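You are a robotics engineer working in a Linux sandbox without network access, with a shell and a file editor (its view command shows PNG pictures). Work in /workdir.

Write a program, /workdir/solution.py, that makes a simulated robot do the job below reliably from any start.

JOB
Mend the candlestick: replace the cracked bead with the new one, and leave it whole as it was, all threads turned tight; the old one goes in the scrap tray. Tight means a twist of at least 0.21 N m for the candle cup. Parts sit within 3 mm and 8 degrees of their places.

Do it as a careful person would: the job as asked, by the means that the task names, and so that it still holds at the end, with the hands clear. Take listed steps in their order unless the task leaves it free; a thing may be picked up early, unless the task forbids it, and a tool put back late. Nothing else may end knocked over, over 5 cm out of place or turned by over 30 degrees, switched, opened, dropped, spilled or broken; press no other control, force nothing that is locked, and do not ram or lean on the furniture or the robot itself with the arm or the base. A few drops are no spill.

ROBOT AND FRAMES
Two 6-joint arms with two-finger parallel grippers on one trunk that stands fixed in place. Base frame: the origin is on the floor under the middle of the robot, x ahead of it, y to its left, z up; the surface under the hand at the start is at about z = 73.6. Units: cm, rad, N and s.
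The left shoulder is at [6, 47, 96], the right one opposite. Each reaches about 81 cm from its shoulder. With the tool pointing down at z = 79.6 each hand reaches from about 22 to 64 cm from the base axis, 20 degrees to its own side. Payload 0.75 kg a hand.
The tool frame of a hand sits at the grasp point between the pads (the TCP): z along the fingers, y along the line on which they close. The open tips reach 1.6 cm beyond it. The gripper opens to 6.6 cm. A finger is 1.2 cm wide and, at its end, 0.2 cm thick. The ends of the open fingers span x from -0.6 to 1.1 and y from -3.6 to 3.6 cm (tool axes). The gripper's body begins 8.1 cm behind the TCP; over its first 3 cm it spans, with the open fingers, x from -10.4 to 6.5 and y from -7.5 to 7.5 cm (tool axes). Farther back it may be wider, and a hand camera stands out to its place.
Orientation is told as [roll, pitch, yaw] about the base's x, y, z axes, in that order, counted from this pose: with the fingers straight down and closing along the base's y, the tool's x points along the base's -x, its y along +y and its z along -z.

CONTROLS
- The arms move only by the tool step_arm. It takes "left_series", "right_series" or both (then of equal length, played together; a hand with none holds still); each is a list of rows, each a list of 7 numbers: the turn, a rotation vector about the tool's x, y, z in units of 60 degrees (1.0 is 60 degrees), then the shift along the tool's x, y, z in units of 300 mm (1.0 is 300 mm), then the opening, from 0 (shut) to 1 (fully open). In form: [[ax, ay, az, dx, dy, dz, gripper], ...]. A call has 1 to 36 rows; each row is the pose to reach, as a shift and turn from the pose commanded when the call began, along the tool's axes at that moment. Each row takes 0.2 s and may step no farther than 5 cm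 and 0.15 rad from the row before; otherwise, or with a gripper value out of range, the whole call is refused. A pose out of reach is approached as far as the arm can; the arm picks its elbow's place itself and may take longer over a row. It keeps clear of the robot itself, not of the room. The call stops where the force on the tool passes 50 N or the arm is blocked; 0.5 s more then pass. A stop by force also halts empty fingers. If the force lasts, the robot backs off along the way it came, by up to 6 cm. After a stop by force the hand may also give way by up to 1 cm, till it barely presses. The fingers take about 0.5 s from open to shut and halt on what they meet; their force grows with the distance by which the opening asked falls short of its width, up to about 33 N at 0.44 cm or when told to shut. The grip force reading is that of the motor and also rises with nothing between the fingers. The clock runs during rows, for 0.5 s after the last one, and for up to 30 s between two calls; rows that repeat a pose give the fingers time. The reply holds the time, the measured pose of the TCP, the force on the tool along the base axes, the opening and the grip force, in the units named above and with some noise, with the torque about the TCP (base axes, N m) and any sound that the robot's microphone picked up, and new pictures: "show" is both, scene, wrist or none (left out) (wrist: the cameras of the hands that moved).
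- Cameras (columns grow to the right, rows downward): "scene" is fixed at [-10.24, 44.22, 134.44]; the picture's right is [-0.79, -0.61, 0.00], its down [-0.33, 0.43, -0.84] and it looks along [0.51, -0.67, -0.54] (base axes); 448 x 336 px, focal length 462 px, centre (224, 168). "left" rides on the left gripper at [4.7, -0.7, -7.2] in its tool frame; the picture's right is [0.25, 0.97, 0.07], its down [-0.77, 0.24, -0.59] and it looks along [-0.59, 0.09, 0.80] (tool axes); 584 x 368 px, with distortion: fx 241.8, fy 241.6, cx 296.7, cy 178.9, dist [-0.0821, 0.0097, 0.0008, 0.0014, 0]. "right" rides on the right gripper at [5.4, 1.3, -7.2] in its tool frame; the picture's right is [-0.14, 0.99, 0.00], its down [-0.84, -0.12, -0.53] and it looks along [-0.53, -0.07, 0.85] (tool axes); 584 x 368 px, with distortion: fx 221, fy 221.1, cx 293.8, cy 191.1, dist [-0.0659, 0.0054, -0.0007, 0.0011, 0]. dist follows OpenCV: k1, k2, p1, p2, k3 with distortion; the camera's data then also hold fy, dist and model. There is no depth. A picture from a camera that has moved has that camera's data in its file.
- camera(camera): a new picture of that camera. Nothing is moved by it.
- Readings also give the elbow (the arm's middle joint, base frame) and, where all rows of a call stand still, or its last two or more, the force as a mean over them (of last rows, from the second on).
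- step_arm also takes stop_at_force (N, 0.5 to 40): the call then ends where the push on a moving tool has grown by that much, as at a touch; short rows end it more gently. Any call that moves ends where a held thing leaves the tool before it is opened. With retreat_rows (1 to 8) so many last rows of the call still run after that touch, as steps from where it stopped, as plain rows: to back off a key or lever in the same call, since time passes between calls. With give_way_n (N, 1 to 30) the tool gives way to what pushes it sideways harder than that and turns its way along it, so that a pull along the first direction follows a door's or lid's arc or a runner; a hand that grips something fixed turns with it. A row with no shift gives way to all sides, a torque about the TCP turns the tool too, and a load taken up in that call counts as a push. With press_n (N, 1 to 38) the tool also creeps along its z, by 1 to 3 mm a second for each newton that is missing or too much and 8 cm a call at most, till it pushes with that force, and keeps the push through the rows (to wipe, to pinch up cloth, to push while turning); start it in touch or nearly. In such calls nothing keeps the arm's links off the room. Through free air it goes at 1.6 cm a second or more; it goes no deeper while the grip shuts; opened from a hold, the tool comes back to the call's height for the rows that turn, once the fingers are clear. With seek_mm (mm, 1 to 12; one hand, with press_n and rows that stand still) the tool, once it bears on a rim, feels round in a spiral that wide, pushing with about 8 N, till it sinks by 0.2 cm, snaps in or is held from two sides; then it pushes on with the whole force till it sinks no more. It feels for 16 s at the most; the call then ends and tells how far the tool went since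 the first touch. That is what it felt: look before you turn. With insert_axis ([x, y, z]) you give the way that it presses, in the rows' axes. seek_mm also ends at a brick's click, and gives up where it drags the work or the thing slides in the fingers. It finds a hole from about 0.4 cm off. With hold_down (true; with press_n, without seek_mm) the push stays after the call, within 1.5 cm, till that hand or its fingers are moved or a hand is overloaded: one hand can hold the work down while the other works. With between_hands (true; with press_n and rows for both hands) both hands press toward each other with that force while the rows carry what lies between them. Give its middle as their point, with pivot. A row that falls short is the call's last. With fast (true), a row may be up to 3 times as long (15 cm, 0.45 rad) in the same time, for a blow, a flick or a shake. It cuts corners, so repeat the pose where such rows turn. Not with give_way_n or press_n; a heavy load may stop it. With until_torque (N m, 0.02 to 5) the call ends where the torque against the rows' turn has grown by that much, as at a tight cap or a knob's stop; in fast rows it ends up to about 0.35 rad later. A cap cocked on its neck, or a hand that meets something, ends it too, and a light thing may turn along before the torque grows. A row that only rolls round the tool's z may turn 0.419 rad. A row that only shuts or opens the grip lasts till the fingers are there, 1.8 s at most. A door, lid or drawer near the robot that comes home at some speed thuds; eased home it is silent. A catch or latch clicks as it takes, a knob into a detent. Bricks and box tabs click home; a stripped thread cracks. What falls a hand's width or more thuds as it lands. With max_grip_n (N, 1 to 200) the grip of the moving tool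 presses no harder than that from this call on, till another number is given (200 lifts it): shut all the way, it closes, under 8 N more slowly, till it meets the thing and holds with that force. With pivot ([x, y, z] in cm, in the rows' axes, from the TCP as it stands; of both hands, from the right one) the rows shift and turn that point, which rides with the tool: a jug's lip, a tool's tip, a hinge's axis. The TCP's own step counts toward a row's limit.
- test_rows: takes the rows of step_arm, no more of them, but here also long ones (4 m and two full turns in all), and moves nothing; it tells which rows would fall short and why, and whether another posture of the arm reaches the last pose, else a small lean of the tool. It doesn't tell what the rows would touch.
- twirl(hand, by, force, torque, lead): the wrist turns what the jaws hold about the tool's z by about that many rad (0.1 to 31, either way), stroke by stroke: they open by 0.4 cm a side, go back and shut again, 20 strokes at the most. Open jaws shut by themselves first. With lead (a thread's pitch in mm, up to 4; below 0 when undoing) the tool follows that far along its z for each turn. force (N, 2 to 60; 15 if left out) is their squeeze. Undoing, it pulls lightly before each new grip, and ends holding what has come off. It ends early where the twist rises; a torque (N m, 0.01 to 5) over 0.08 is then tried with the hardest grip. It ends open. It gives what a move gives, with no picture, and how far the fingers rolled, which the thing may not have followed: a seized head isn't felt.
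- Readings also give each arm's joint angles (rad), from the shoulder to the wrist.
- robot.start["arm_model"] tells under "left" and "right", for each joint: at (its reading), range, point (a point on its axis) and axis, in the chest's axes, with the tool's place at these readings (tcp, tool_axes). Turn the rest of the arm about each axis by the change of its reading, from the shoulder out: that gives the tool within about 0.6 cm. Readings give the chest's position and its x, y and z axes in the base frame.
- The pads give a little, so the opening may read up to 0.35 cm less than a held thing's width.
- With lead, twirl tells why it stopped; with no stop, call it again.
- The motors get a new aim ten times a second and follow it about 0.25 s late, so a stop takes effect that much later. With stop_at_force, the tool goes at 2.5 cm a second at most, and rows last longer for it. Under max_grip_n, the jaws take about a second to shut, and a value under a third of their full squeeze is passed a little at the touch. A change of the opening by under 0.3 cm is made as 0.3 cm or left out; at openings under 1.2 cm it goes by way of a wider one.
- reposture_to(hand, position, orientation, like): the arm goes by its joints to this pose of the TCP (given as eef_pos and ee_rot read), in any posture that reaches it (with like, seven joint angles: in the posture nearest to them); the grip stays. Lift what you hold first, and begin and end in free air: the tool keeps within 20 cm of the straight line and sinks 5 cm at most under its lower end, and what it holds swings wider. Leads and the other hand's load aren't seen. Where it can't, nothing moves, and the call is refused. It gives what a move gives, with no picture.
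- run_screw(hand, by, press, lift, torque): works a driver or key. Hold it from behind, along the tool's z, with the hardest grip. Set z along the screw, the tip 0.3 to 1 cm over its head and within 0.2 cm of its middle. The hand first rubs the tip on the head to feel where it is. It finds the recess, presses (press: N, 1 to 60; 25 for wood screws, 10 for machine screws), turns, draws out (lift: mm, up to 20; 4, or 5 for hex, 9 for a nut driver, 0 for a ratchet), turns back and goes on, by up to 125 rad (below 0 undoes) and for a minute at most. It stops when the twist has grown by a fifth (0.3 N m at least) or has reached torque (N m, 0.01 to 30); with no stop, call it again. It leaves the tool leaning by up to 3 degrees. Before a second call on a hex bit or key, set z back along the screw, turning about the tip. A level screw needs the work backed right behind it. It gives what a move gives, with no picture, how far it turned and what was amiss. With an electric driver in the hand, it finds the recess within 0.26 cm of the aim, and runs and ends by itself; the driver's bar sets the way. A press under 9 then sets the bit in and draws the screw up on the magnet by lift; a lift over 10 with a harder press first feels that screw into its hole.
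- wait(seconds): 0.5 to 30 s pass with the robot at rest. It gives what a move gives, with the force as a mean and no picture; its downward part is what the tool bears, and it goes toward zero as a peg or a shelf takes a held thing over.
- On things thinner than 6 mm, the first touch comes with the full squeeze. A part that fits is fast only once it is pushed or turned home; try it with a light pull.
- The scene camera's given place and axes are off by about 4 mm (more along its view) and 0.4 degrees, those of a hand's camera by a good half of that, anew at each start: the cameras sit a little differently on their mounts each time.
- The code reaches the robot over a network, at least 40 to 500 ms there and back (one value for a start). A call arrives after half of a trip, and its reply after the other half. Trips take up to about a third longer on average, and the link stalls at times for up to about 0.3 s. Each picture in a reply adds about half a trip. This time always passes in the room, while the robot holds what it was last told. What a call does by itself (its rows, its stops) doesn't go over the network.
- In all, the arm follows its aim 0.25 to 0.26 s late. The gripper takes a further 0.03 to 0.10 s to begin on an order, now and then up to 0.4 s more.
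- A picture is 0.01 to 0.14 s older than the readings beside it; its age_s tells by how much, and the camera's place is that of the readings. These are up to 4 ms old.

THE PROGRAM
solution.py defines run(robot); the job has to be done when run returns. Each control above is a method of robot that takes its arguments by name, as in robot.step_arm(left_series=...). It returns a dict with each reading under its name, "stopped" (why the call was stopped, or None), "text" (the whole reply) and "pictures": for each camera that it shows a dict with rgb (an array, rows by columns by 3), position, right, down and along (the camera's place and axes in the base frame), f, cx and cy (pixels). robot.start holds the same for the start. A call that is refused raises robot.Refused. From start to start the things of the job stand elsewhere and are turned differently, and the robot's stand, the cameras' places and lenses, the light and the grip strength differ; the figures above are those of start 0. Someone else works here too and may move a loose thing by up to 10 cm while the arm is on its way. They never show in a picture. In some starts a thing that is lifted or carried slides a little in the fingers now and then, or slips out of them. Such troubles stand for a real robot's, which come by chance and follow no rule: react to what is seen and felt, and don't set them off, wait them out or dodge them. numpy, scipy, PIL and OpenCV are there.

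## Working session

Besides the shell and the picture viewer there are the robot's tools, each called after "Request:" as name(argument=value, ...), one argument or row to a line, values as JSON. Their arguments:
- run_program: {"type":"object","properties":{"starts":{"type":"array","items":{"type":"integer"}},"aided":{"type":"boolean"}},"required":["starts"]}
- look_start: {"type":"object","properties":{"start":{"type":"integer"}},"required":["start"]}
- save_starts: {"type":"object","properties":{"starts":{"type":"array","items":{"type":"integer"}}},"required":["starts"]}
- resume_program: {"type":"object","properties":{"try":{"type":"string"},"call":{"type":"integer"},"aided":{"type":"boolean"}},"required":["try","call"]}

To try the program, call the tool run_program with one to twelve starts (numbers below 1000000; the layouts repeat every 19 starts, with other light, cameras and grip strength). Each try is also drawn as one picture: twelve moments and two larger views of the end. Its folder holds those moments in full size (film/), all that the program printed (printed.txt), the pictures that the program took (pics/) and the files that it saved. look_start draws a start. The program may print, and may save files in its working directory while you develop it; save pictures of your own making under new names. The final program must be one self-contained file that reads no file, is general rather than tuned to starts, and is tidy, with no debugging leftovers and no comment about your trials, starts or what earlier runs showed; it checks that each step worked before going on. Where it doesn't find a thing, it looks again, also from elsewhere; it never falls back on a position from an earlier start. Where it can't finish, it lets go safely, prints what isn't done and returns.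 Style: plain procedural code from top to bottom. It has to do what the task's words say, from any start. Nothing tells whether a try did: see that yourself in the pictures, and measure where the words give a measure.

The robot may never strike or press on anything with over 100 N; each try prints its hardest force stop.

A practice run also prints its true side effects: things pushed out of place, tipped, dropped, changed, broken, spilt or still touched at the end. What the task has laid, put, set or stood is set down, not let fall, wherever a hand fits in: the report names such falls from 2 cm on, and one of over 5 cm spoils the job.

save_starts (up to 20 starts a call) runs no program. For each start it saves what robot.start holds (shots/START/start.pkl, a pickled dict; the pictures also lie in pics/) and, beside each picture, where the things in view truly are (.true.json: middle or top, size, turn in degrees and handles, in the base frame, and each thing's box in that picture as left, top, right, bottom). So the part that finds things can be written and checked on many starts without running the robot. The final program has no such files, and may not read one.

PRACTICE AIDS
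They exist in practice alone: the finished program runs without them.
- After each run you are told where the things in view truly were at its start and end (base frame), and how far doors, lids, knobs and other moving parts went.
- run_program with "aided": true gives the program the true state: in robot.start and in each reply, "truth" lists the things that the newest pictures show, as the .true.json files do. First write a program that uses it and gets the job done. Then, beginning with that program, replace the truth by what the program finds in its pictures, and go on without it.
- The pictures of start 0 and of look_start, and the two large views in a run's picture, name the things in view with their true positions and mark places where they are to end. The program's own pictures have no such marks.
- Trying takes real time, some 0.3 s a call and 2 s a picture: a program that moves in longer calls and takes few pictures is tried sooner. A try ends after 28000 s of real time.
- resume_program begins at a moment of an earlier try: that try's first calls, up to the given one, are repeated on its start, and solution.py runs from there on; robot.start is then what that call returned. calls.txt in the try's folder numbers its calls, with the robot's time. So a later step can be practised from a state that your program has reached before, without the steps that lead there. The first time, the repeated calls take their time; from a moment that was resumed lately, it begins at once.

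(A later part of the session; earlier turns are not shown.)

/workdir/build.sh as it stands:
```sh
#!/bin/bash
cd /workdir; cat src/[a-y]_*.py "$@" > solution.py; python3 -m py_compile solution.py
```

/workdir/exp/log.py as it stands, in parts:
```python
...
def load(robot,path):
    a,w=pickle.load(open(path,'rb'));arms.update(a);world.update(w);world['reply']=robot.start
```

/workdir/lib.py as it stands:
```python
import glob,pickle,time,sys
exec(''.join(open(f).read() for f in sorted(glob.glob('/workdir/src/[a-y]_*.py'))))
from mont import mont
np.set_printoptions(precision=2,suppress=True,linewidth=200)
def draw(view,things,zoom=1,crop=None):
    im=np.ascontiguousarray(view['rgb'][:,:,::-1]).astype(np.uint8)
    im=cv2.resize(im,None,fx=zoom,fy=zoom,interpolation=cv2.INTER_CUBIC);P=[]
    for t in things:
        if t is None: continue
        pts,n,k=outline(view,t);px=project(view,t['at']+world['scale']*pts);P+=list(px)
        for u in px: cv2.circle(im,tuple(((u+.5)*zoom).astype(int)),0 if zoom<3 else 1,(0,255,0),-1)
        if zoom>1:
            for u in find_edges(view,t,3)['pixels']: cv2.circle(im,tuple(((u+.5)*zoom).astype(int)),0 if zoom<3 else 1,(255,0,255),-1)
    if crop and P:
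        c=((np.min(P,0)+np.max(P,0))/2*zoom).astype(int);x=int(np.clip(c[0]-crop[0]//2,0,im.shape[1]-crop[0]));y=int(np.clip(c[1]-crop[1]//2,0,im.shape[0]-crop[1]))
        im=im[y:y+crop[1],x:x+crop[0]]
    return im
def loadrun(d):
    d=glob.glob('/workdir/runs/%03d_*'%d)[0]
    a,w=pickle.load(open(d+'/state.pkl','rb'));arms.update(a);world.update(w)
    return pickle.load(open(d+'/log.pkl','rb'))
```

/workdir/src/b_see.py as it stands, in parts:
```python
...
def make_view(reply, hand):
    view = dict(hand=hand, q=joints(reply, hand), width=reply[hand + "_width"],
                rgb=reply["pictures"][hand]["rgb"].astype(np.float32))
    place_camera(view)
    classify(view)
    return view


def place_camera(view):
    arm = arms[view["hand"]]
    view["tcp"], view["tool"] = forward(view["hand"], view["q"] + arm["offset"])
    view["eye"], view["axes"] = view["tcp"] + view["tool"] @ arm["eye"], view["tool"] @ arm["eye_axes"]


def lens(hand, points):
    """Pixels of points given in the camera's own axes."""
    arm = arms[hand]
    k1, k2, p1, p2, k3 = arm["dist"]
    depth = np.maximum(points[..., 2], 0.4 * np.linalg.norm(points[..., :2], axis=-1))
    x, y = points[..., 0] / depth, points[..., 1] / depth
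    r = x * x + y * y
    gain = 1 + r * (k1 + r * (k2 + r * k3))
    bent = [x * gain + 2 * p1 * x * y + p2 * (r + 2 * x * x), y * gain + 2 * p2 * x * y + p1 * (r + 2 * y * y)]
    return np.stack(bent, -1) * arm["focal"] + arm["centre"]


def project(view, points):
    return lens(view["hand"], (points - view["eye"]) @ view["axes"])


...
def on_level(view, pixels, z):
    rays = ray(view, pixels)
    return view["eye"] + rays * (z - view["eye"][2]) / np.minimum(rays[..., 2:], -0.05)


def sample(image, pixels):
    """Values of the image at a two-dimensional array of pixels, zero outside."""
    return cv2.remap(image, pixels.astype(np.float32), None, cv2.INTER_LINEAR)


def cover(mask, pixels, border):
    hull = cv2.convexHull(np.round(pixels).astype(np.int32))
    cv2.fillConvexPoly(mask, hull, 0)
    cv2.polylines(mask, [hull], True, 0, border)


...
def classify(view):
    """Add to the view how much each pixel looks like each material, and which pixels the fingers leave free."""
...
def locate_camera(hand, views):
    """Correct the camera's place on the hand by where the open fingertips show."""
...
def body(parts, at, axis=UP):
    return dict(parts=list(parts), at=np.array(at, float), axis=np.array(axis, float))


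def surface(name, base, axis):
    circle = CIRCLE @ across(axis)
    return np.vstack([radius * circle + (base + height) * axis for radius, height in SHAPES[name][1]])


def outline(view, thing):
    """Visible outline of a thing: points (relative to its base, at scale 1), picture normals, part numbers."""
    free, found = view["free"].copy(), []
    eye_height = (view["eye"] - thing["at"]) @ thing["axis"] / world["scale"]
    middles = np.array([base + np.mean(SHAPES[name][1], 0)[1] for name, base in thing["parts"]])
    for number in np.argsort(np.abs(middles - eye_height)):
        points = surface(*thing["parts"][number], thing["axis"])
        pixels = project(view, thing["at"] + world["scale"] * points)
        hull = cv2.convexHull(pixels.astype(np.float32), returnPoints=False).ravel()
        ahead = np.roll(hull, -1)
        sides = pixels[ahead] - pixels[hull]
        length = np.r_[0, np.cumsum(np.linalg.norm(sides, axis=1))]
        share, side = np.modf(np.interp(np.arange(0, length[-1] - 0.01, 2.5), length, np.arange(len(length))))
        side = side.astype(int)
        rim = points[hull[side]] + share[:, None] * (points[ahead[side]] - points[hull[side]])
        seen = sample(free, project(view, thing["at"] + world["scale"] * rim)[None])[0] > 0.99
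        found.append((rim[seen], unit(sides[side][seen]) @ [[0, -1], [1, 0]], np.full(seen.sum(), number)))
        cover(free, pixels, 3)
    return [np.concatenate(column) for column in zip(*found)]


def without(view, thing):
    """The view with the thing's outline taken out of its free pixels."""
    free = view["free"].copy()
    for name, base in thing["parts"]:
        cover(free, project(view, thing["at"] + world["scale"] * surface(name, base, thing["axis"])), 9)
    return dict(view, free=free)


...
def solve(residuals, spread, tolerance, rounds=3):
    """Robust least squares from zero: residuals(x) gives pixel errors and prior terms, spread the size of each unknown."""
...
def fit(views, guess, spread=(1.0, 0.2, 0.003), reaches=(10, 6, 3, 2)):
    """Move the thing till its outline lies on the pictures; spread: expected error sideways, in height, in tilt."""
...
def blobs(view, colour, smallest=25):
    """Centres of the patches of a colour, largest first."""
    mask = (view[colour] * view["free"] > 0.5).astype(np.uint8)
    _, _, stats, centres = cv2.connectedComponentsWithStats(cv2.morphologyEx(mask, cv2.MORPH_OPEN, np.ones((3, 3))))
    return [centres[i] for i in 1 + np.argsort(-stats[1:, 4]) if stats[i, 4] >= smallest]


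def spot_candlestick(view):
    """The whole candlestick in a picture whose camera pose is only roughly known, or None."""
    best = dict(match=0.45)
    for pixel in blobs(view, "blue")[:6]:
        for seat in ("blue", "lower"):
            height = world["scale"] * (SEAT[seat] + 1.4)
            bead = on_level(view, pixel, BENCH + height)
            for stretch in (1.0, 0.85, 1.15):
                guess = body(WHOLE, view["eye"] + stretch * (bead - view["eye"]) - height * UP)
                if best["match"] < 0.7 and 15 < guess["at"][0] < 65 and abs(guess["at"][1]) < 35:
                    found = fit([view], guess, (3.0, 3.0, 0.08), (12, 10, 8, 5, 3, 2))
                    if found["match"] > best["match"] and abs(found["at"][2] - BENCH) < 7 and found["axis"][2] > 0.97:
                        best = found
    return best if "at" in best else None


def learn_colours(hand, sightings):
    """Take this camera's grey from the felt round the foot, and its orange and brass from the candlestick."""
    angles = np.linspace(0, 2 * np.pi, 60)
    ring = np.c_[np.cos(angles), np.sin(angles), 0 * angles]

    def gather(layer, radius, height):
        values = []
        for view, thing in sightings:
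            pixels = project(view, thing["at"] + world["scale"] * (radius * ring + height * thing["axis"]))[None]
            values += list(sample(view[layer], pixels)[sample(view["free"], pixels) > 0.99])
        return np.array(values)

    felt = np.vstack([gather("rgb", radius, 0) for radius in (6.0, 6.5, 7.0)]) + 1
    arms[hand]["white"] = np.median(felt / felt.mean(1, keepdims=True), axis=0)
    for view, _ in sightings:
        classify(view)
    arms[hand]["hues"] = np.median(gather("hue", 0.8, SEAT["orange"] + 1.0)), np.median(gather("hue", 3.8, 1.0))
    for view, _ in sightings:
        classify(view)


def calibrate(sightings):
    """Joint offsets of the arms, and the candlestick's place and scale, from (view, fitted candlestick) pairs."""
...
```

```bash
cd /workdir && mkdir -p old && cp -r src old/src1 && cat > src/a_base.py <<'E'
"""Mend the candlestick: swap the cracked bead for the new one and screw the cup tight again."""
import cv2
import numpy as np
from scipy.optimize import least_squares
from scipy.spatial.transform import Rotation

HANDS = ("left", "right")
JOINTS = [0, 1, 3, 4, 5, 6]
UP = np.array([0.0, 0.0, 1.0])
TOOL_DOWN = np.diag([-1.0, 1.0, -1.0])
CIRCLE = np.array([[np.cos(angle), np.sin(angle), 0] for angle in np.radians(range(0, 360, 5))])
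GRID = np.moveaxis(np.mgrid[12:72:0.4, -44:44:0.4], 0, -1)
BENCH = 74.5
OPENING = 6.6
HOLD = np.array([0.15, 0.0, 0.55])
TWIST = 0.3

# Solids of revolution: colour and (radius, height) profile in cm, at scale 1.
SHAPES = {
    "foot": ("brass", [(4.95, 0.5), (1.1, 2.0)]),
    "spacer": ("brass", [(1.3, -0.4), (1.3, 0.4)]),
    "blue": ("blue", [(1.0, -1.39), (1.36, -1.14), (1.54, -0.64), (1.6, 0), (1.54, 0.64), (1.36, 1.14), (1.0, 1.39)]),
    "orange": ("orange", [(0.8, -1.6), (1.5, -1.12), (1.98, -0.35), (1.98, 0.35), (1.5, 1.12), (0.8, 1.6)]),
    "cup": ("brass", [(1.1, -2.0), (1.5, -1.55), (1.5, 1.7)]),
    "lip": ("brass", [(1.69, 1.75), (1.69, 1.95)]),
}
PARTS = {
    "cracked bead": dict(shapes=["orange"], seat=8.38, half=1.6, radius=1.98, level=1),
    "new bead": dict(shapes=["orange"], seat=8.38, half=1.6, radius=1.98, level=1),
    "blue bead": dict(shapes=["blue"], seat=11.37, half=1.39, radius=1.6, level=2),
    "cup": dict(shapes=["cup", "lip"], seat=14.76, half=2.0, radius=1.5, level=3),
}
# The candlestick's solids with their heights, with none to all three of the upper parts on the rod.
WHOLE = [("foot", 0.0), ("spacer", 3.5), ("blue", 5.38), ("orange", 8.38), ("blue", 11.37),
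         ("cup", 14.76), ("lip", 14.76)]
STACKS = [WHOLE[:3], WHOLE[:4], WHOLE[:5], WHOLE]
ROD_TOP = 13.8

arms = {}
world = {}


def require(condition, trouble):
    if not condition:
        raise RuntimeError(trouble)


# ---------------------------------------------------------------- geometry

def norm(v):
    return np.linalg.norm(v, axis=-1)


def unit(v):
    return v / (norm(v)[..., None] + 1e-12)


def turn(rotation):
    return cv2.Rodrigues(np.array(rotation, float))[0]


def rotvec(matrix):
    return Rotation.from_matrix(matrix).as_rotvec()


def nearest_rotation(matrix):
    u, _, vt = np.linalg.svd(matrix)
    return u @ vt


def across(axis):
    """Two unit vectors square to the axis and to each other."""
    first = unit(np.cross(axis, np.eye(3)[np.argmin(np.abs(axis))]))
    return np.array([first, np.cross(axis, first)])


def forward(hand, q, jacobian=False):
    """Tool position and axes at true joint angles q."""
    arm = arms[hand]
    rot, shift, axes, points = np.eye(3), arm["shift"], [], []
    for axis, point, angle in zip(arm["axes"], arm["points"], q - arm["at"]):
        axes.append(rot @ axis)
        points.append(rot @ point + shift)
        rot = rot @ turn(axis * angle)
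        shift = points[-1] - rot @ point
    tcp = rot @ arm["tcp"] + shift
    if jacobian:
        return tcp, rot @ arm["tool"], np.vstack([np.cross(axes, tcp - np.array(points)).T, np.transpose(axes)])
    return tcp, rot @ arm["tool"]


def inverse(hand, tcp, tool, q, shoulder=True):
    """True joint angles nearest to q that put the tool at this pose, or as near to it as the arm reaches."""
    low, high = arms[hand]["limits"].T + [[0.08], [-0.08]]
    low[[2, 4]] = arms[hand]["straight"] + 0.3, 0.22
    lever = np.repeat([1, 20 if shoulder else 2], 3)
    for _ in range(60):
        at, axes, jacobian = forward(hand, q, True)
        error = np.r_[tcp - at, rotvec(tool @ axes.T)] * lever
        jacobian = jacobian * lever[:, None] * [1, shoulder, 1, 1, 1, 1]
        for _ in range(2):
            step = np.linalg.solve(jacobian.T @ jacobian + 0.05 * np.eye(6), jacobian.T @ error)
            jacobian[:, :5] *= ((q > low) | (step > 0))[:5]
        q = q + step * 0.3 / max(0.3, np.abs(step).max())
        q = np.r_[np.clip(q, low, high)[:5], (q[5] + np.pi) % (2 * np.pi) - np.pi]
        if np.abs(step).max() < 1e-5:
            break
    return np.clip(q, low, high)


def joints(reply, hand):
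    return np.array(reply[hand + "_joint angles"])[JOINTS]


def set_up(robot):
    start = robot.start
    world.update(robot=robot, reply=start, scale=0.96, bench=BENCH, height=24.0, loose={}, rim=np.zeros((0, 3)))
    for hand in HANDS:
        model, picture = start["arm_model"][hand], start["pictures"][hand]
        chest = np.array(start["chest position"])
        tool = Rotation.from_euler("xyz", start[hand + "_ee_rot"]).as_matrix() @ TOOL_DOWN
        at, axes, points = (np.array(model[key])[JOINTS] for key in ("at", "axis", "point"))
        upper, lower = points[2] - points[1], points[4] - points[2]
        arms[hand] = dict(
            at=at, axes=unit(axes), points=points + chest, limits=np.array(model["range"])[JOINTS],
            tcp=model["tcp"] + chest, tool=nearest_rotation(np.transpose(model["tool_axes"])),
            length=norm(upper) + norm(lower), hand=norm(model["tcp"] - points[4]),
            straight=at[2] - np.arccos(unit(upper) @ unit(lower)),
            eye=tool.T @ (picture["position"] - np.array(start[hand + "_eef_pos"])),
            eye_axes=tool.T @ nearest_rotation(np.transpose([picture[key] for key in ("right", "down", "along")])),
            focal=np.array([picture["f"], picture.get("fy", picture["f"])]),
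            centre=np.array([picture["cx"], picture["cy"]]), dist=np.array(picture.get("dist", np.zeros(5)), float),
            white=np.array([1.05, 1.02, 0.93]), hues=(26.0, 43.0), offset=np.zeros(6), shift=np.zeros(3),
            aim=joints(start, hand), lead=np.array([[-2, -30, -6, -3, -4, -3], [2, 0, 6, 3, 4, 3]]) / 1000,
            grip=1.0, load=None, parked=False)


E
cat > src/c_move.py <<'E'
# ---------------------------------------------------------------- motion

def angles(hand):
    return joints(world["reply"], hand) + arms[hand]["offset"]


def pose(hand):
    return forward(hand, angles(hand))


def push(hand):
    """How hard the hand presses down, from the shoulder's torque alone, which leaves out the other joints' friction."""
    lever = forward(hand, angles(hand), True)[2][:, 1]
    reply = world["reply"]
    return (lever[:3] @ reply[hand + "_contact_force"] + 100 * lever[3:] @ reply[hand + "_torque"]) / lever[2]


def distance(hand, point):
    return norm(point[..., :2] - arms[hand]["points"][1][:2])


def nearer(point):
    return min(HANDS, key=lambda hand: distance(hand, point))


def outward(hand, point):
    """Level unit vector from the hand's shoulder toward the point."""
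    return unit((point - arms[hand]["points"][1]) * [1, 1, 0])


def stance(hand, point, spin=0.0, lean=0.0):
    """Tool axes over a point: fingers down, spun from the arm's plane, then leaning camera down (degrees)."""
    out = outward(hand, point)
    upright = turn(UP * np.arctan2(out[1], out[0])) @ TOOL_DOWN
    return upright @ turn(np.radians([0, 0, spin])) @ turn(np.radians([0, -lean, 0]))


def play(hand, rows, aim, **options):
    """Play rows that end at these joint aims, and check that the load is still between the fingers."""
    arm = arms[hand]
    rows = np.c_[rows, np.full(len(rows), arm["grip"])].tolist()
    reply = world["reply"] = world["robot"].step_arm(**{hand + "_series": rows}, **options)
    arm["aim"] = joints(reply, hand) if reply["stopped"] else aim
    if arm["load"] and reply[hand + "_width"] < 2.0:
        name, arm["load"] = arm["load"]["name"], None
        raise RuntimeError(f"the {name} slipped out of the fingers")
    require(not reply["stopped"] or "until_torque" in options, reply["stopped"])
    return reply


def send(hand, aims, **options):
    """Pass through a list of joint aims."""
    for first in range(0, len(aims), 36):
        batch = aims[first:first + 36]
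        tcp, tool = forward(hand, arms[hand]["aim"])
        rows = [np.r_[rotvec(tool.T @ axes) / np.radians(60), tool.T @ (at - tcp) / 30]
                for at, axes in (forward(hand, aim) for aim in batch)]
        play(hand, rows, batch[-1], **options)


def hold_still(hand, rows, **options):
    return play(hand, np.zeros((rows, 6)), arms[hand]["aim"], **options)


def set_grip(hand, opening):
    arms[hand]["grip"] = min(opening / OPENING, 1.0)
    return hold_still(hand, 5)[hand + "_width"]


def roll(hand, angle, step=0.3, **options):
    """Turn the wrist alone; above 0 is clockwise seen from above."""
    count = min(int(abs(angle) / step) + 1, 36)
    rows = np.outer(np.arange(1, count + 1) / count, [0, 0, angle / np.radians(60), 0, 0, 0])
    return play(hand, rows, arms[hand]["aim"] + [0, 0, 0, 0, 0, angle], **options)


def move(hand, tcp, tool, step=2.5):
    """Go along a line, `step` cm a row. Each joint's aim leads by what that joint has been lagging in that direction;
    the shoulder sticks most and sits out small moves."""
    arm, start = arms[hand], angles(hand)
    end = inverse(hand, tcp, tool, start, False)
    at, axes = forward(hand, end)
    shoulder = norm(at - tcp) > 0.02 or norm(rotvec(tool @ axes.T)) > 0.012
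    end = inverse(hand, tcp, tool, start, shoulder)
    here, there, swing = forward(hand, start)[0], forward(hand, end)[0], end - start
    turning = np.abs(swing[[0, 3, 5]]).sum() + abs(swing[[1, 2, 4]].sum())
    count = int(max(norm(there - here) / step, turning / 0.1)) + 1
    aims, way, turned = [], np.zeros(6), start
    for share in np.arange(count + 1) / count:
        q = start + max(share, 0.5 / count) * swing
        q = inverse(hand, here + max(share, 0.5 / count) * (there - here), forward(hand, q)[1], q, shoulder)
        moving = np.abs(q - turned) > [0.0005, 0.002, 0.002, 0.004, 0.0015, 0.004]
        way, turned = np.where(moving, np.sign(q - turned), way), np.where(moving, q, turned)
        led = q - arm["offset"] + np.where(way > 0, arm["lead"][1], arm["lead"][0])
        aims.append(np.where(way, led, np.clip(arm["aim"], *(q - arm["offset"] + arm["lead"]))))
    send(hand, aims + aims[-1:])
    if abs(push(hand)) < 6:
        short = np.clip(end - angles(hand), -0.015, 0.015) * np.abs(way)
        arm["lead"] = np.sort(arm["lead"] + short * (0.25 + np.outer([-0.12, 0.12], way)), axis=0)


def settle(hand, tcp, tool, tries=4):
    """Correct until the tool rests close to the pose."""
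    for _ in range(tries):
        at, axes = pose(hand)
        if norm((tcp - at)[:2]) < 0.12 and abs(tcp[2] - at[2]) < 0.25 and norm(rotvec(tool @ axes.T)) < 0.025:
            break
        move(hand, tcp, tool, 0.5)


def rise(hand, height, step=0.2):
    """Lift straight up by at least about this height; slowly, since the tool swerves at speed."""
    tcp, tool = pose(hand)
    for _ in range(3):
        move(hand, tcp + height * UP, tool, step)
        if pose(hand)[0][2] > tcp[2] + height - 0.5:
            break


def cross_to(hand, tcp, tool):
    """Go up, across above everything on the bench, and down to the pose."""
    level = world["bench"] + world["height"]
    at, axes = pose(hand)
    if norm((tcp - at)[:2]) > 2 or norm(rotvec(tool @ axes.T)) > 0.2:
        if at[2] < level - 1.5:
            move(hand, np.r_[at[:2], level], axes, 1.5)
        if tcp[2] < level - 1.5:
            move(hand, np.r_[tcp[:2], level], tool)
    move(hand, tcp, tool, 2.5 if tcp[2] >= level - 1.5 else 1.2)


def park(hand):
    if not arms[hand]["parked"]:
        place = np.r_[arms[hand]["points"][1][:2] * [1, 0.9] + [32, 0], world["bench"] + 29]
        cross_to(hand, place, stance(hand, place))
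        arms[hand]["parked"] = True


def travel(hand, tcp, tool):
    """Go to the pose, with the other hand out of the way."""
    park(HANDS[hand == "left"])
    arms[hand]["parked"] = False
    cross_to(hand, tcp, tool)


E
python3 - <<'E'
import pickle,numpy as np
st=pickle.load(open('/workdir/shots/0/start.pkl','rb'))
m=st['arm_model']['right'];print(m)
E
cat tmp/t2.py
```

```text
{'at': [0.71541, 0.16301, 0.0, 1.50517, -0.00035, 1.48737, 0.71419], 'range': [[-3.05433, 3.05433], [-1.81514, 1.22173], [0.0, 0.0], [0.03491, 3.10669], [-3.05433, 3.05433], [-1.8326, 2.19911], [-3.05433, 3.05433]], 'point': [[6.0, -47.0, -4.8], [6.0, -47.0, 0.0], [6.0, -47.0, 0.0], [14.11, -39.95, 28.64], [29.13, -26.89, 26.69], [36.64, -20.37, 25.72], [36.54, -20.46, 15.25]], 'axis': [[0.0, 0.0, 1.0], [-0.656, 0.7548, 0.0], [0.0, 0.0, 0.0], [-0.656, 0.7548, 0.0], [0.7512, 0.6529, -0.0972], [-0.656, 0.7547, -0.0004], [-0.0102, -0.0094, -0.9999]], 'slides': [False, False, False, False, False, False, False], 'tcp': [36.45, -20.55, 5.75], 'tool_axes': [[-1.0, -0.0005, 0.0094], [-0.0006, 1.0, -0.0094], [-0.0094, -0.0094, -0.9999]]}
import sys; sys.path.insert(0,'.')
from lib import *
import copy
ims=[];lab=[];ALL={}
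for s,tr in((0,.982),(5,.927),(11,.972)):
    L=pickle.load(open(f'runs/003_start{s}/log.pkl','rb'));set_up(L[0]);S=[]
    for h in HANDS:
        V=[make_view(r,h) for r in L[1:] if r['hand']==h and r.get('pictures')][::2]
        locate_camera(h,V[:6])
        for v in V: place_camera(v);classify(v)
        si=[(v,spot_candlestick(v)) for v in V];si=[a for a in si if a[1]]
        learn_colours(h,si[:2]+si[-1:]);print(h,len(si),len(V),arms[h]['white'],arms[h]['hues'])
        S+=si
    t=time.time();m=calibrate(S);print(s,'t',time.time()-t,'match',np.percentile(m,[0,20,50]),'scale',world['scale'],tr,world['stick']['at'])
    for h in HANDS:print('  ',np.degrees(arms[h]['offset']),arms[h]['shift'])
    F=[fit([v],world['stick'],(.1,.1,.003),(3,2)) for v,_ in S]
    for h in HANDS:
        E=[(find_edges(v,f,3),f) for (v,_),f in zip(S,F) if v['hand']==h]
        e=np.concatenate([-misfit(e,f['at']) for e,f in E]);n=np.concatenate([e['numbers'] for e,f in E])
        print('  bias',np.array([np.median(e[n==k]) for k in range(7)]),'mad',np.array([np.median(abs(e[n==k])) for k in range(7)]))
    print('  scatter',np.std([f['at'] for f in F],0)*10)
    for k in(3,len(S)-12,len(S)-2):ims.append(draw(S[k][0],[F[k]],3,(480,480)));lab.append(s)
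    ALL[s]=(copy.deepcopy(arms),dict(scale=world['scale'],stick=world['stick']))
pickle.dump(ALL,open('tmp/cals.pkl','wb'))
mont(ims,'tmp/m.png',3,lab)
```

```bash
cd /workdir && python3 - <<'E'
s=open('src/b_see.py').read()
s=s.replace("circle = CIRCLE @ across(axis)","circle = CIRCLE[:, :2] @ across(axis)")
s=s.replace("np.linalg.norm(points[..., :2], axis=-1)","norm(points[..., :2])").replace("np.linalg.norm(sides, axis=1)","norm(sides)")
i=s.index('def spot_candlestick');j=s.index('def learn_colours')
s=s[:i]+s[j:]
s=s.replace('''    angles = np.linspace(0, 2 * np.pi, 60)
    ring = np.c_[np.cos(angles), np.sin(angles), 0 * angles]

''','').replace("radius * ring +","radius * CIRCLE +").replace('''SEAT["orange"] + 1.0''','7.8')
i=s.index('def learn_colours')
cal=s[i:];s=s[:i]
s=s.replace('''def surface(''','''def part(name, at, axis=UP):
    return body([(shape, 0.0) for shape in PARTS[name]["shapes"]], at, axis)


def size(name, measure):
    return world["scale"] * PARTS[name][measure]


def surface(''')
s=s.replace('''def without(view, thing):
    """The view with the thing's outline taken out of its free pixels."""
    free = view["free"].copy()
    for name, base in thing["parts"]:
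        cover(free, project(view, thing["at"] + world["scale"] * surface(name, base, thing["axis"])), 9)''','''def without(view, thing, first=0):
    """The view with the thing's solids, from the given one on, taken out of its free pixels."""
    free = view["free"].copy()
    for name, base in thing["parts"][first:]:
        cover(free, project(view, thing["at"] + world["scale"] * surface(name, base, thing["axis"])), 9)''')
open('src/b_see.py','w').write(s)
open('src/d_survey.py','w').write('''# ---------------------------------------------------------------- survey

def spot_candlestick(view, parts, spread):
    """The candlestick, made of these solids, anywhere in a picture, or None."""
    best = dict(match=0.45)
    for colour, seat in parts[2:5][::-1]:
        for pixel in blobs(view, colour)[:5]:
            height = world["scale"] * seat
            bead = on_level(view, pixel, world["bench"] + height)
            for stretch in (1.0, 0.85, 1.15) if spread[1] > 1 else (1.0,):
                guess = body(parts, view["eye"] + stretch * (bead - view["eye"]) - height * UP)
                if best["match"] < 0.7 and 15 < guess["at"][0] < 68 and abs(guess["at"][1]) < 40:
                    found = fit([view], guess, spread, (12, 10, 8, 5, 3, 2))
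                    stands = abs(found["at"][2] - world["bench"]) < 2.5 * spread[1] and found["axis"][2] > 0.97
                    if stands and found["match"] > best["match"]:
                        best = found
    return best if "at" in best else None


'''+cal+'''def sweep(hands):
    """Views of the whole bench."""
    for hand in hands:
        side = 1 if hand == "left" else -1
        for x, y, spin, lean in [(34, 12, -50, 0), (32, 6, 20, 0), (42, 8, -30, 15), (44, 24, -60, 0),
                                 (34, 28, 10, 0), (36, 16, 100, 0)]:
            place = np.array([x, side * y, world["bench"] + 26])
            travel(hand, place, stance(hand, place, side * spin, lean))
            yield look(hand)


def look_at(hand, point, spin=0.0, back=4.0, height=None):
    """Look at a point from above and behind, going no farther than the arm reaches."""
    tcp = np.r_[point[:2], world["bench"] + (height or world["height"])] + back * stance(hand, point, spin)[:, 0]
    out, excess = outward(hand, tcp), max(distance(hand, tcp) - 53, 0)
    lean = min(excess / 40, 0.35)
    travel(hand, tcp - (excess - 20 * lean) * out, turn(lean * np.cross(out, UP)) @ stance(hand, point, spin))
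    return look(hand)


def survey():
    """Find the candlestick, calibrate both arms on it, and map the board."""
    rough = (3.0, 3.0, 0.08)
    views = [make_view(world["reply"], hand) for hand in HANDS]
    seen = [stick for stick in (spot_candlestick(view, WHOLE, rough) for view in views) if stick]
    seen = seen or [next(filter(None, (spot_candlestick(view, WHOLE, rough) for view in sweep(HANDS))), None)]
    require(seen[0], "the candlestick isn't to be seen")
    place, sightings = max(seen, key=lambda stick: stick["match"])["at"], []
    for hand in sorted(HANDS, key=lambda hand: -distance(hand, place)):
        taken = [look_at(hand, place, spin, back, height)
                 for spin, back, height in [(0, 20, 25), (-45, 15, 24), (45, 15, 24), (0, 11, 24)]]
        if hand == nearer(place):
            taken += [look_at(hand, place, spin, 4, 24) for spin in (-120, 120)]
        locate_camera(hand, taken)
        for view in taken:
            place_camera(view)
            classify(view)
        found = [pair for pair in ((view, spot_candlestick(view, WHOLE, rough)) for view in taken) if pair[1]]
        require(len(found) >= 2, f"the {hand} camera doesn't make out the candlestick")
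        learn_colours(hand, found)
        sightings += [(view, fit([view], stick, rough, (5, 3, 2))) for view, stick in found]
        views += taken
    require(min(calibrate(sightings)) > 0.4, "the views of the candlestick disagree")
    world["bench"] = world["stick"]["at"][2]
    for view in views:
        place_camera(view)
        classify(view)
    map_board(views)
    spot_tray(views)
    spot_part("new bead", views)


def chart(views, layer, height):
    """For each cell of the plan, at this height over the board: how far the views agree on a material there."""
    points = np.dstack([GRID, np.full(GRID.shape[:2], world["bench"] + height)])
    total, count = 0, 0.01
    for view in views:
        pixels, free = project(view, points), without(view, world["stick"], 1)["free"]
        total, count = total + sample(view[layer] * free, pixels), count + sample(free, pixels)
    return total / count


def map_board(views):
    """The outline of the felt round the candlestick, and the cells well inside it."""
    felt = (chart(views, "grey", 0.0) > 0.6).astype(np.uint8)
    _, labels = cv2.connectedComponents(cv2.erode(felt, np.ones((5, 5))))
    around = labels[(norm(GRID - world["stick"]["at"][:2]) < 8) & (labels > 0)]
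    require(len(around), "no free felt is to be seen round the candlestick")
    felt = (labels == np.bincount(around).argmax()).astype(np.uint8)
    world["board"] = cv2.convexHull(GRID[felt > 0].astype(np.float32))
    world["room"] = GRID[cv2.distanceTransform(felt, cv2.DIST_L2, 5) > 5]


''')
open('src/e_find.py','w').write('''# ---------------------------------------------------------------- finding things

def look(hand):
    """A new view; what the hand carries is measured in it, then masked out."""
    view, load = make_view(hold_still(hand, 1, show="wrist"), hand), arms[hand]["load"]
    if not load:
        return view
    found = fit([view], carried(hand), (0.2, 0.3, 0.003), (10, 5, 3, 2))
    if found["match"] > 0.35:
        seen = (found["at"] - view["tcp"]) @ view["tool"]
        slid = seen - load.setdefault("seen", seen)
        if norm(np.cross(slid, unit(seen - arms[hand]["eye"]))) > 0.06 or norm(slid) > 0.4:
            load.update(at=load["at"] + slid, seen=seen)
    return without(view, found)


def carried(hand):
    load, (tcp, tool) = arms[hand]["load"], pose(hand)
    return part(load["name"], tcp + tool @ load["at"], tool @ load["axis"])


def views_of(point, back=4.0):
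    """Views of the place where a thing was last seen, then of the whole bench."""
    hands = [hand for hand in HANDS if arms[hand]["load"]] or sorted(HANDS, key=lambda hand: distance(hand, point))
    for spin in (0, 60, -60):
        yield look_at(hands[0], point, spin, back)
    yield from sweep(hands)


def set_stack(count):
    world["stick"] = body(STACKS[count], world["stick"]["at"])
    world["height"] = 22.5 if count == 3 else 19.5


def see_stick(view):
    """Measure the candlestick again where it is thought to stand."""
    stick = world["stick"]
    found = fit([view], body(stick["parts"], np.r_[stick["at"][:2], world["bench"]]))
    require(found["match"] > 0.4, "the candlestick isn't where it stood")
    world["stick"] = found
    return found["at"]


def find_stick():
    """Find the candlestick anew and tell how many of the upper three parts are on its rod."""
    for view in views_of(world["stick"]["at"], 11):
        for count in (3, 2, 1, 0):
            found = spot_candlestick(view, STACKS[count], (3.0, 0.4, 0.003))
            if found and found["matches"][2 + count] > 0.45:
                world["stick"] = found
                set_stack(count)
                return count
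    raise RuntimeError("the candlestick isn't to be seen standing")


def spot_tray(views):
    """Fit the rim of the red tray; tells whether the views show all of it."""
    red = cv2.morphologyEx((chart(views, "red", 2.2) > 0.6).astype(np.uint8), cv2.MORPH_OPEN, np.ones((3, 3)))
    count, labels = cv2.connectedComponents(red)
    for cells in sorted((GRID[labels == label] for label in range(1, count)), key=len, reverse=True):
        box = cv2.minAreaRect(cells.astype(np.float32))
        if 6.4 < min(box[1]) < 10 and 8.2 < max(box[1]) < 12.5 and len(cells) * 0.16 > 0.75 * np.prod(box[1]):
            corners = np.c_[cv2.boxPoints(box), np.full(4, world["bench"] + 2.7)]
            world["rim"] = np.linspace(corners, np.roll(corners, 1, 0), 8, endpoint=False).reshape(-1, 3)
            return True
    return False


def find_tray():
    last = world["rim"].mean(0) if len(world["rim"]) else world["stick"]["at"]
    require(any(spot_tray([view]) for view in views_of(last)), "the scrap tray isn't to be seen")
    return world["rim"].mean(0)


def inside(polygon, point):
    """How far the point lies inside the polygon, seen from above."""
    if not len(polygon):
        return -np.inf
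    return cv2.pointPolygonTest(polygon[..., :2].astype(np.float32), (float(point[0]), float(point[1])), True)


def in_tray(point):
    return inside(world["rim"][:4], point) > 0


def resting(name, point):
    """Where the middle of the part is when it stands at this place."""
    return np.r_[point[:2], world["bench"] + 0.5 * in_tray(point) + size(name, "half")]


def spot_part(name, views):
    """Note where a loose part lies, if the views show it."""
    views = [without(view, world["stick"], int(name != "cup")) for view in views]
    others = [thing for other, thing in world["loose"].items() if other != name]
    best = dict(match=0.3)
    for view in views:
        for pixel in blobs(view, SHAPES[PARTS[name]["shapes"][0]][0], 60)[:4]:
            place = on_level(view, pixel, world["bench"] + size(name, "half"))
            if inside(world["board"], place) > -25 and all(norm(place - thing["at"]) > 2 for thing in others):
                found = fit(views, part(name, resting(name, place)), (1.0, 0.5, 0.003), (8, 4, 2))
                if found["match"] > best["match"] and abs(found["at"][2] - place[2]) < 2:
                    best = found
    if "at" in best:
        world["loose"][name] = best
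    return "at" in best


def find_part(name):
    """Find a loose part, and see from three sides how it lies."""
    for view in views_of(world["loose"].get(name, world["stick"])["at"]):
        if spot_part(name, [view]):
            place = world["loose"][name]["at"]
            height = 11 if norm((place - world["stick"]["at"])[:2]) > 12 else None
            views = [without(look_at(nearer(place), place, spin, 2, height), world["stick"], 1) for spin in (-80, 80)]
            views.append(without(view, world["stick"], 1))
            found = fit(views, part(name, place), (1.0, 1.0, 0.003))
            if found["match"] > 0.5:
                world["loose"][name] = found
                return found
    raise RuntimeError(f"the {name} isn't to be seen")


''')
E
cat > src/f_plan.py <<'E'
# ---------------------------------------------------------------- choosing grips

def obstacles(name, centre):
    """Balls (x, y, z, radius) that stand for everything but the part itself and the rod that it is on."""
    stick = world["stick"]
    balls = [np.r_[thing["at"], 2.2] for other, thing in world["loose"].items() if other != name]
    balls += [np.r_[point, 0.1] for point in world["rim"]]
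    balls += [np.r_[stick["at"] + 4.0 * point, 0.9] for point in CIRCLE[::4]]
    if norm((centre - stick["at"])[:2]) > 1:
        balls += [np.r_[stick["at"] + height * UP, 0.4] for height in np.linspace(3, ROD_TOP, 12)]
        balls += [np.r_[stick["at"] + height * UP, 2.0] for _, height in stick["parts"]]
    return np.array(balls)


def strain(hand, centre, tool, balls):
    """How awkward it is to hold a part here with these tool axes: reach, room for the hand, and lean."""
    arm, tcp = arms[hand], centre - tool @ HOLD
    wrist = tcp - arm["hand"] * tool[:, 2]
    span, side = wrist - arm["points"][1], np.cross(UP, outward(hand, wrist))
    stretch = norm(span) / arm["length"]
    if stretch > 0.982 or np.cross(turn(side * np.arccos(stretch)) @ unit(span), tool[:, 2]) @ side < 0.3:
        return np.inf
    x, y, z = ((balls[:, :3] - tcp) @ tool).T
    back, spread = np.minimum(1.6 - z, 9), 2.6 if in_tray(centre) else 3.6
    fingers = np.max([np.abs(y) - spread - 0.42 * back, np.abs(x - 0.25) - 0.6 - 0.3 * back, -back], axis=0)
    housing = np.max([np.abs(y) - 7.5, np.abs(x + 1.7) - 8.7, z + 7], axis=0)
    gap = np.min(np.minimum(fingers, housing) - balls[:, 3])
    cost = 10 * max(1.5 - gap, 0) ** 2 + 80 * max(stretch - 0.93, 0) + 6 * abs(tool[2, 0])
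    for corner in tcp + np.array([[x, y, -8.1] for x in (-10.4, 6.5) for y in (-6, 6)]) @ tool.T:
        height = corner[2] - world["bench"]
        cost += 10 * max(2.5 - height, 0) + 0.15 * max(11 - height, 0) * np.clip(-inside(world["board"], corner), 0, 5)
    return cost


def grips(hand, name, centres, spins, leans):
    """(cost, tool axes) of the level pinches with which the hand can hold the part at all these places."""
    balls = obstacles(name, centres[0])
    tools = [(abs(spin) / 200, stance(hand, centres[0], spin, lean)) for spin in spins for lean in leans]
    costs = [(extra + max(strain(hand, centre, tool, balls) for centre in centres), tool) for extra, tool in tools]
    return [(cost, tool) for cost, tool in costs if cost < 25]


def plan(hand, name, axis, starts, ends, care):
    """(cost, hand, tool axes to pick, tool axes to put down); care is the cost of each degree that the part ends tilted."""
    spins = pick_spins = range(-150, 151, 30)
    if abs(axis[2]) < 0.96:
        out = outward(hand, starts[0])
        along = np.degrees(np.arctan2(np.cross(axis, out)[2], axis @ out))
        pick_spins = [spin for spin in (along - 180, along, along + 180) if abs(spin) < 160]
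    leans, best = range(-30, 41, 10), (np.inf, hand, None, None)
    puts = grips(hand, name, ends, spins, leans)
    for pick_cost, pick in grips(hand, name, starts, pick_spins, leans):
        for put_cost, put in puts:
            upright = put[2] @ (axis @ pick)
            cost = pick_cost + put_cost + care * np.degrees(np.arccos(min(upright if name == "cup" else abs(upright), 1)))
            if cost < best[0]:
                best = cost, hand, pick, put
    return best


def on_rod(name):
    """The part's middle on its seat, and lifted clear of the rod."""
    at = world["stick"]["at"]
    return [at + size(name, "seat") * UP, at + (world["scale"] * ROD_TOP + size(name, "half") + 1) * UP]


def free_spot(name, hand):
    """A free place on the felt for the part, within reach of this hand and of the one that works on the rod."""
    cells, stick = world["room"], world["stick"]["at"]
    away = norm(cells - stick[:2])
    cost = 0.1 * away + 2 * np.maximum(13 - away, 0) + 0.5 * np.maximum(distance(hand, cells) - 57, 0)
    reach = distance(nearer(stick), cells)
    cost += 0.05 * np.abs(reach - 42) + np.maximum(reach - 55, 0)
    for other, thing in world["loose"].items():
        cost += (other != name) * np.maximum(9 - norm(cells - thing["at"][:2]), 0) ** 2
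    for point in world["rim"]:
        cost += np.maximum(6 - norm(cells - point[:2]), 0) ** 2
    return resting(name, cells[cost.argmin()])


E
cat > src/g_handle.py <<'E'
# ---------------------------------------------------------------- handling

def pinch(hand, name):
    width = set_grip(hand, 0)
    require(-0.6 < width - 2 * size(name, "radius") < 0.3, f"the fingers didn't close on the {name}")


def take_hold(hand, name, thing):
    """Shut the fingers on the part, and note how it sits in them."""
    pinch(hand, name)
    tcp, tool = pose(hand)
    arms[hand]["load"] = dict(name=name, at=(thing["at"] - tcp) @ tool * [1, 0, 1], axis=thing["axis"] @ tool)
    world["loose"].pop(name, None)
    look(hand)


def let_go(hand, height=4.0, gap=1.4):
    """Ease off, open the fingers and draw them up clear of the part."""
    arm = arms[hand]
    move(hand, *pose(hand))
    arm["load"] = None
    set_grip(hand, world["reply"][hand + "_width"] + gap)
    rise(hand, height, 0.3)
    arm["grip"] = 1.0


def aim_load(hand, centre, tool):
    """The tool pose that brings the middle of the carried part to this place."""
    return centre - tool @ arms[hand]["load"]["at"], tool


def lower(hand, centre, tool):
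    """Let the carried part down slowly, till its middle is at this place or something bears it."""
    for _ in range(14):
        height = carried(hand)["at"][2] - centre[2]
        if height < 0.08 or push(hand) > 6:
            break
        move(hand, *aim_load(hand, centre + max(height - 2.0, height / 2 - 0.4) * UP, tool), 0.2)
    return carried(hand)["at"][2] - centre[2]


def pick_up(hand, name, tool):
    """Close in on a loose part, measuring it again on the way, and lift it."""
    thing = world["loose"][name]
    travel(hand, thing["at"] - tool @ HOLD + 9 * UP, tool)
    for height, step in ((4.5, 0.8), (0.5, 0.4), (0.0, 0.3), (None, None)):
        thing = fit([without(look(hand), world["stick"], 1)], thing, (0.5, 0.05, 0.003))
        require(thing["match"] > 0.4, f"the {name} isn't where it lay")
        if step:
            move(hand, thing["at"] - tool @ HOLD + height * UP, tool, step)
    settle(hand, thing["at"] - tool @ HOLD, tool)
    take_hold(hand, name, thing)
    rise(hand, 3.0, 0.6)


def set_down(hand, centre, tool):
    """Stand the carried part on the felt."""
    name = arms[hand]["load"]["name"]
    travel(hand, *aim_load(hand, centre + 11 * UP, tool))
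    view = look(hand)
    pixels = project(view, np.r_[centre[:2], world["bench"]] + np.array([0.7 * CIRCLE, 1.4 * CIRCLE, 2.1 * CIRCLE]))
    taken = np.mean(sample((1 - view["grey"]) * view["free"], pixels)) > 0.25
    if taken:
        world["room"] = world["room"][norm(world["room"] - centre[:2]) > 5]
    require(not taken, f"the place for the {name} isn't free")
    move(hand, *aim_load(hand, centre + 2.5 * UP, tool), 1.0)
    require(lower(hand, centre, tool) < 1.0, f"the {name} doesn't reach the felt")
    world["loose"][name] = carried(hand)
    let_go(hand)


def reach_for_rod(hand, name, tool):
    """Bring the open fingers down round the topmost part on the rod."""
    seat = size(name, "seat")
    travel(hand, world["stick"]["at"] + (world["height"] - 1) * UP, tool)
    for height in (seat + 4.0, seat + 0.5):
        move(hand, see_stick(look(hand)) + height * UP - tool @ HOLD, tool, 0.5)
    settle(hand, see_stick(look(hand)) + seat * UP - tool @ HOLD, tool)


def lift_off(hand, name):
    """Take the part between the open fingers and draw it up off the rod."""
    stick = see_stick(look(hand))
    thing = part(name, stick + size(name, "seat") * UP)
    if name == "cup":
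        thing = fit([look(hand)], thing, (0.01, 0.5, 0.003))
    take_hold(hand, name, thing)
    set_stack(PARTS[name]["level"] - 1)
    tool, clear = pose(hand)[1], on_rod(name)[1]
    for _ in range(10):
        height = carried(hand)["at"][2]
        if height > clear[2]:
            return
        move(hand, *aim_load(hand, np.r_[clear[:2], height + 1.6], tool), 0.2)
        foot = fit([look(hand)], world["stick"], (0.3, 2.0, 0.003))
        if foot["match"] > 0.4 and foot["at"][2] > stick[2] + 0.6:
            break
    lower(hand, thing["at"], tool)
    set_stack(PARTS[name]["level"])
    let_go(hand)
    raise RuntimeError(f"the {name} doesn't come off the rod")


def thread(hand, tool):
    """Guide the carried part's hole over the rod's tip, and let the part down on its seat."""
    name = arms[hand]["load"]["name"]
    tip = (world["scale"] * ROD_TOP + size(name, "half")) * UP
    tool = turn(np.cross(tool @ arms[hand]["load"]["axis"], UP)) @ tool
    travel(hand, *aim_load(hand, world["stick"]["at"] + tip + 3.5 * UP, tool))
    for nudge in [0 * UP, *(0.22 * CIRCLE[[0, 36, 18, 54]] @ tool.T * [1, 1, 0])]:
        touches = 0
        for _ in range(14):
            goal = see_stick(look(hand)) + tip + nudge
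            gap = carried(hand)["at"] - goal
            if gap[2] < -0.5 and norm(gap[:2]) < 0.6:
                rest = lower(hand, np.r_[carried(hand)["at"][:2], on_rod(name)[0][2]], tool)
                if rest < 0.7:
                    set_stack(PARTS[name]["level"])
                    return
                break
            touches += push(hand) > 5
            if touches > 2:
                break
            sink = max(gap[2] / 2, 0.5) if norm(gap[:2]) < 0.15 or gap[2] > 1.2 else 0.0
            move(hand, *aim_load(hand, goal + (gap[2] - sink) * UP, tool), 0.25)
        rise(hand, goal[2] + 1.2 - carried(hand)["at"][2])
    raise RuntimeError(f"the {name} doesn't go on the rod")


# ---------------------------------------------------------------- the cup's thread

def press(hand, force):
    """Bear down through the cup, so that the foot can't turn on the felt."""
    for _ in range(14):
        if push(hand) > force:
            return
        send(hand, [arms[hand]["aim"] + [0, 0.008 * share, 0, 0, 0, 0] for share in (0.5, 1, 1)])
    raise RuntimeError("the cup gives way under the hand")


def grip_cup(hand, spin, force):
    """Open, wind the wrist to this spin, centre the wrist's axis on the rod, and grip the cup again."""
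    move(hand, *pose(hand))
    arms[hand]["load"] = None
    set_grip(hand, 5.8)
    tcp = pose(hand)[0]
    tool = stance(hand, tcp, spin)
    roll(hand, inverse(hand, tcp, tool, angles(hand))[5] - angles(hand)[5], 0.4)
    settle(hand, see_stick(look(hand)) + (size("cup", "seat") + 0.7) * UP, tool)
    pinch(hand, "cup")
    press(hand, force)


def twist(hand):
    """The torque against a clockwise turn, as a mean at rest."""
    return np.mean([hold_still(hand, 3)[hand + "_torque"][2] for _ in range(2)])


def tighten(hand):
    """Screw the cup down until the twist, over and above the wrist's own friction, has reached its mark."""
    grip_cup(hand, -160, 0)
    idle = []
    for _ in range(10):
        grip_cup(hand, -150, 7)
        if roll(hand, 5.2, 0.15, until_torque=0.15)["stopped"] or twist(hand) > np.median(idle or [0.1]) + 0.12:
            grip_cup(hand, -60, 17)
            for _ in range(14):
                press(hand, 16)
                roll(hand, 0.08, 0.04)
                if twist(hand) > np.median(idle or [0.1]) + TWIST:
                    return
        else:
            idle.append(twist(hand))
    raise RuntimeError("the cup doesn't come tight")


E
cat > src/h_job.py <<'E'
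# ---------------------------------------------------------------- the steps of the job

def work_on_stick():
    """See what is on the rod; a candlestick that no hand reaches from straight above is drawn a little nearer."""
    count = find_stick()
    at = world["stick"]["at"]
    hand = nearer(at)
    if distance(hand, at) > 57:
        name, tool = ("new bead", "new bead", "blue bead", "cup")[count], stance(hand, at, 0, 15)
        reach_for_rod(hand, name, tool)
        pinch(hand, name)
        goal = pose(hand)[0] - (distance(hand, at) - 56.3) * outward(hand, at)
        move(hand, goal + 0.4 * UP, tool, 0.15)
        settle(hand, goal, tool)
        let_go(hand)
        count = find_stick()
    return hand, count


def put_aside(hand):
    name, (tcp, tool) = arms[hand]["load"]["name"], pose(hand)
    centre, lean = free_spot(name, hand), -np.degrees(np.arctan(arms[hand]["load"]["axis"][0] / -arms[hand]["load"]["axis"][2]))
    options = grips(hand, name, [centre], range(-150, 151, 30), [np.clip(lean, -30, 40)])
    require(options, f"there is no room to put the {name} down")
    set_down(hand, centre, min(options, key=lambda option: option[0])[1])


def shift_part(name):
    """Stand a loose part, as upright as it can be got, where the working hand can take it."""
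    thing, spots = world["loose"][name], {hand: free_spot(name, hand) for hand in HANDS}
    cost, hand, pick, put = min((plan(hand, name, thing["axis"], [thing["at"]], [spots[hand]], 0.5) for hand in HANDS),
                                key=lambda option: option[0])
    require(cost < np.inf, f"no hand gets at the {name}")
    pick_up(hand, name, pick)
    set_down(hand, spots[hand], put)


def take_off(name):
    hand, count = work_on_stick()
    if count >= PARTS[name]["level"]:
        reach_for_rod(hand, name, stance(hand, world["stick"]["at"]))
        if name == "cup":
            for force in (16, 3, 3, 3, 3, 3):
                grip_cup(hand, 150, force)
                roll(hand, -5.2)
            grip_cup(hand, 0, -10)
            set_grip(hand, OPENING)
        lift_off(hand, name)
        put_aside(hand)


def scrap(name):
    tray = find_tray()
    _, count = work_on_stick()
    thing = part(name, on_rod(name)[0]) if count else find_part(name)
    if not in_tray(thing["at"]):
        starts, centre = on_rod(name) if count else [thing["at"]], resting(name, tray)
        cost, hand, pick, put = min((plan(hand, name, thing["axis"], starts, [centre], 0.05) for hand in HANDS),
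                                    key=lambda option: option[0])
        require(cost < np.inf, "no hand reaches both the bead and the tray")
        if count:
            reach_for_rod(hand, name, pick)
            lift_off(hand, name)
        else:
            pick_up(hand, name, pick)
        require(norm(find_tray() - tray) < 1.0, "the tray has moved")
        travel(hand, *aim_load(hand, centre + 5 * UP, put))
        require(lower(hand, centre, put) < 1.2, f"the {name} doesn't reach the tray's floor")
        world["loose"][name] = carried(hand)
        let_go(hand, gap=0.8)
        require(in_tray(find_part(name)["at"]), f"the {name} isn't in the tray")


def put_on(name):
    hand, count = work_on_stick()
    if count < PARTS[name]["level"]:
        for _ in range(5):
            thing = find_part(name)
            cost, _, pick, put = plan(hand, name, thing["axis"], [thing["at"]], on_rod(name), 5)
            if cost < 12:
                break
            shift_part(name)
        require(cost < 12, f"the {name} can't be got upright within reach")
        pick_up(hand, name, pick)
        thread(hand, put)
        let_go(hand, on_rod(name)[1][2] + 3 - pose(hand)[0][2])
        require(find_stick() == PARTS[name]["level"], f"the {name} isn't on the rod")


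def screw_down(name):
    hand, count = work_on_stick()
    reach_for_rod(hand, name, stance(hand, world["stick"]["at"]))
    tighten(hand)
    let_go(hand, 5)


def recover():
    """Put down what a hand still carries, and get the fingers clear."""
    for hand in HANDS:
        if arms[hand]["load"]:
            find_stick()
            put_aside(hand)
        elif arms[hand]["grip"] < 1:
            let_go(hand)


def run(robot):
    set_up(robot)
    steps = [("find the candlestick", survey), ("unscrew the cup", take_off, "cup"),
             ("take off the upper blue bead", take_off, "blue bead"),
             ("put the cracked bead in the tray", scrap, "cracked bead"), ("thread the new bead", put_on, "new bead"),
             ("thread the blue bead", put_on, "blue bead"), ("put the cup on", put_on, "cup"),
             ("tighten the cup", screw_down, "cup")]
    failures = 0
    while steps and failures < 6:
        title, step, *arguments = steps[0]
        try:
            recover()
            step(*arguments)
            steps, failures = steps[1:], 0
        except (RuntimeError, robot.Refused) as trouble:
            print(f"Trying to {title}: {trouble}.")
            failures += 1
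    for hand in HANDS:
        park(hand)
    print("Not done: " + ", ".join(step[0] for step in steps) + "." if steps else "The candlestick is mended.")
E
cat > exp/log.py <<'E'


import pickle,copy,time,sys,inspect,zlib
np.set_printoptions(precision=2,suppress=True,linewidth=200)
class Rec:
    def __init__(s,r): s.r=r;s.start=r.start;s.Refused=r.Refused;s.log=[dict(r.start,call='start')];s.states={}
    def __getattr__(s,n):
        def f(**k):
            fr=sys._getframe(1);st=[]
            while fr and fr.f_code.co_name not in('run',): 
                if fr.f_code.co_name!='wrapped':st.append(fr.f_code.co_name)
                fr=fr.f_back
            s.states[len(s.log)-1]=state()
            o=getattr(s.r,n)(**k);s.log.append(dict(o,call=n,args=k,stack=st[::-1]))
            extra=[l for l in o['text'].split('\n') if not l.startswith(('left_','right_','clock','chest','right joints','left joints','stops so far'))]
            if extra:note('   !',*extra)
            return o
        return f
def state(): return ({h:dict(a,load=a['load'] and dict(a['load'])) for h,a in arms.items()},{k:(dict(v) if k=='loose' else v) for k,v in world.items() if k not in('robot','reply')})
NOTES=[]
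def note(*a): NOTES.append(' '.join(map(str,(len(world['robot'].log)-1,*a))))
def tru(*names):
    return ' '.join(f"{t['name'].split()[-2][:4]}{t['centre']}t{t['tilt']}" for t in world['reply'].get('truth',[]) if any(n in t['name'] for n in names) and 'tilt' in t)
def short(v):
    if isinstance(v,dict) and 'at' in v: return f"<{v['at']} {v['axis'] if v['axis'][2]<.99 else ''} m{v.get('match',0):.2f}>"
    if isinstance(v,np.ndarray) and v.shape==(3,3): return f"R(az{np.degrees(np.arctan2(-v[1,0],-v[0,0])):.0f},lean{-np.degrees(np.arcsin(v[2,0])):.0f})"
    if isinstance(v,(tuple,list)): return '('+','.join(map(short,v))+')'
    if isinstance(v,dict): return '{}'
    if isinstance(v,float): return '%.2f'%v
    return str(v)
def trace(name,args=True):
    f=globals()[name]
    def wrapped(*a,**k):
        try: r=f(*a,**k)
        except RuntimeError as e: note(name,'FAILED',e);raise
        note(name,short(a) if args else '','->',short(r));return r
    globals()[name]=wrapped
for n in 'find_stick find_tray find_part plan lower pick_up set_down lift_off thread twist take_off scrap put_on screw_down'.split():
    if n in globals():trace(n)
for n in 'calibrate survey'.split(): trace(n,False)
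_run=run
def run(robot):
    robot=Rec(robot);world['robot']=robot;t=time.time()
    try: (trial if 'trial' in globals() else _run)(robot)
    finally:
        robot.states[len(robot.log)-1]=state()
        pickle.dump(robot.log,open('log.pkl','wb'));pickle.dump(robot.states,open('states.pkl','wb'));open('notes.txt','w').write('\n'.join(NOTES)+'\n');print('real',round(time.time()-t),'cpu',round(time.process_time()))
E
cat > exp/s1.py <<'E'
def trial(robot):
    set_up(robot);survey();print(world['scale'],world['stick']['at'],world['rim'].mean(0),short(list(world['loose'].values())))
E
./build.sh exp/log.py; df -h /workdir | tail -1; du -sh runs
```

```text
/dev/vda        252G  2.0G   80G   3% /
595M	runs
```

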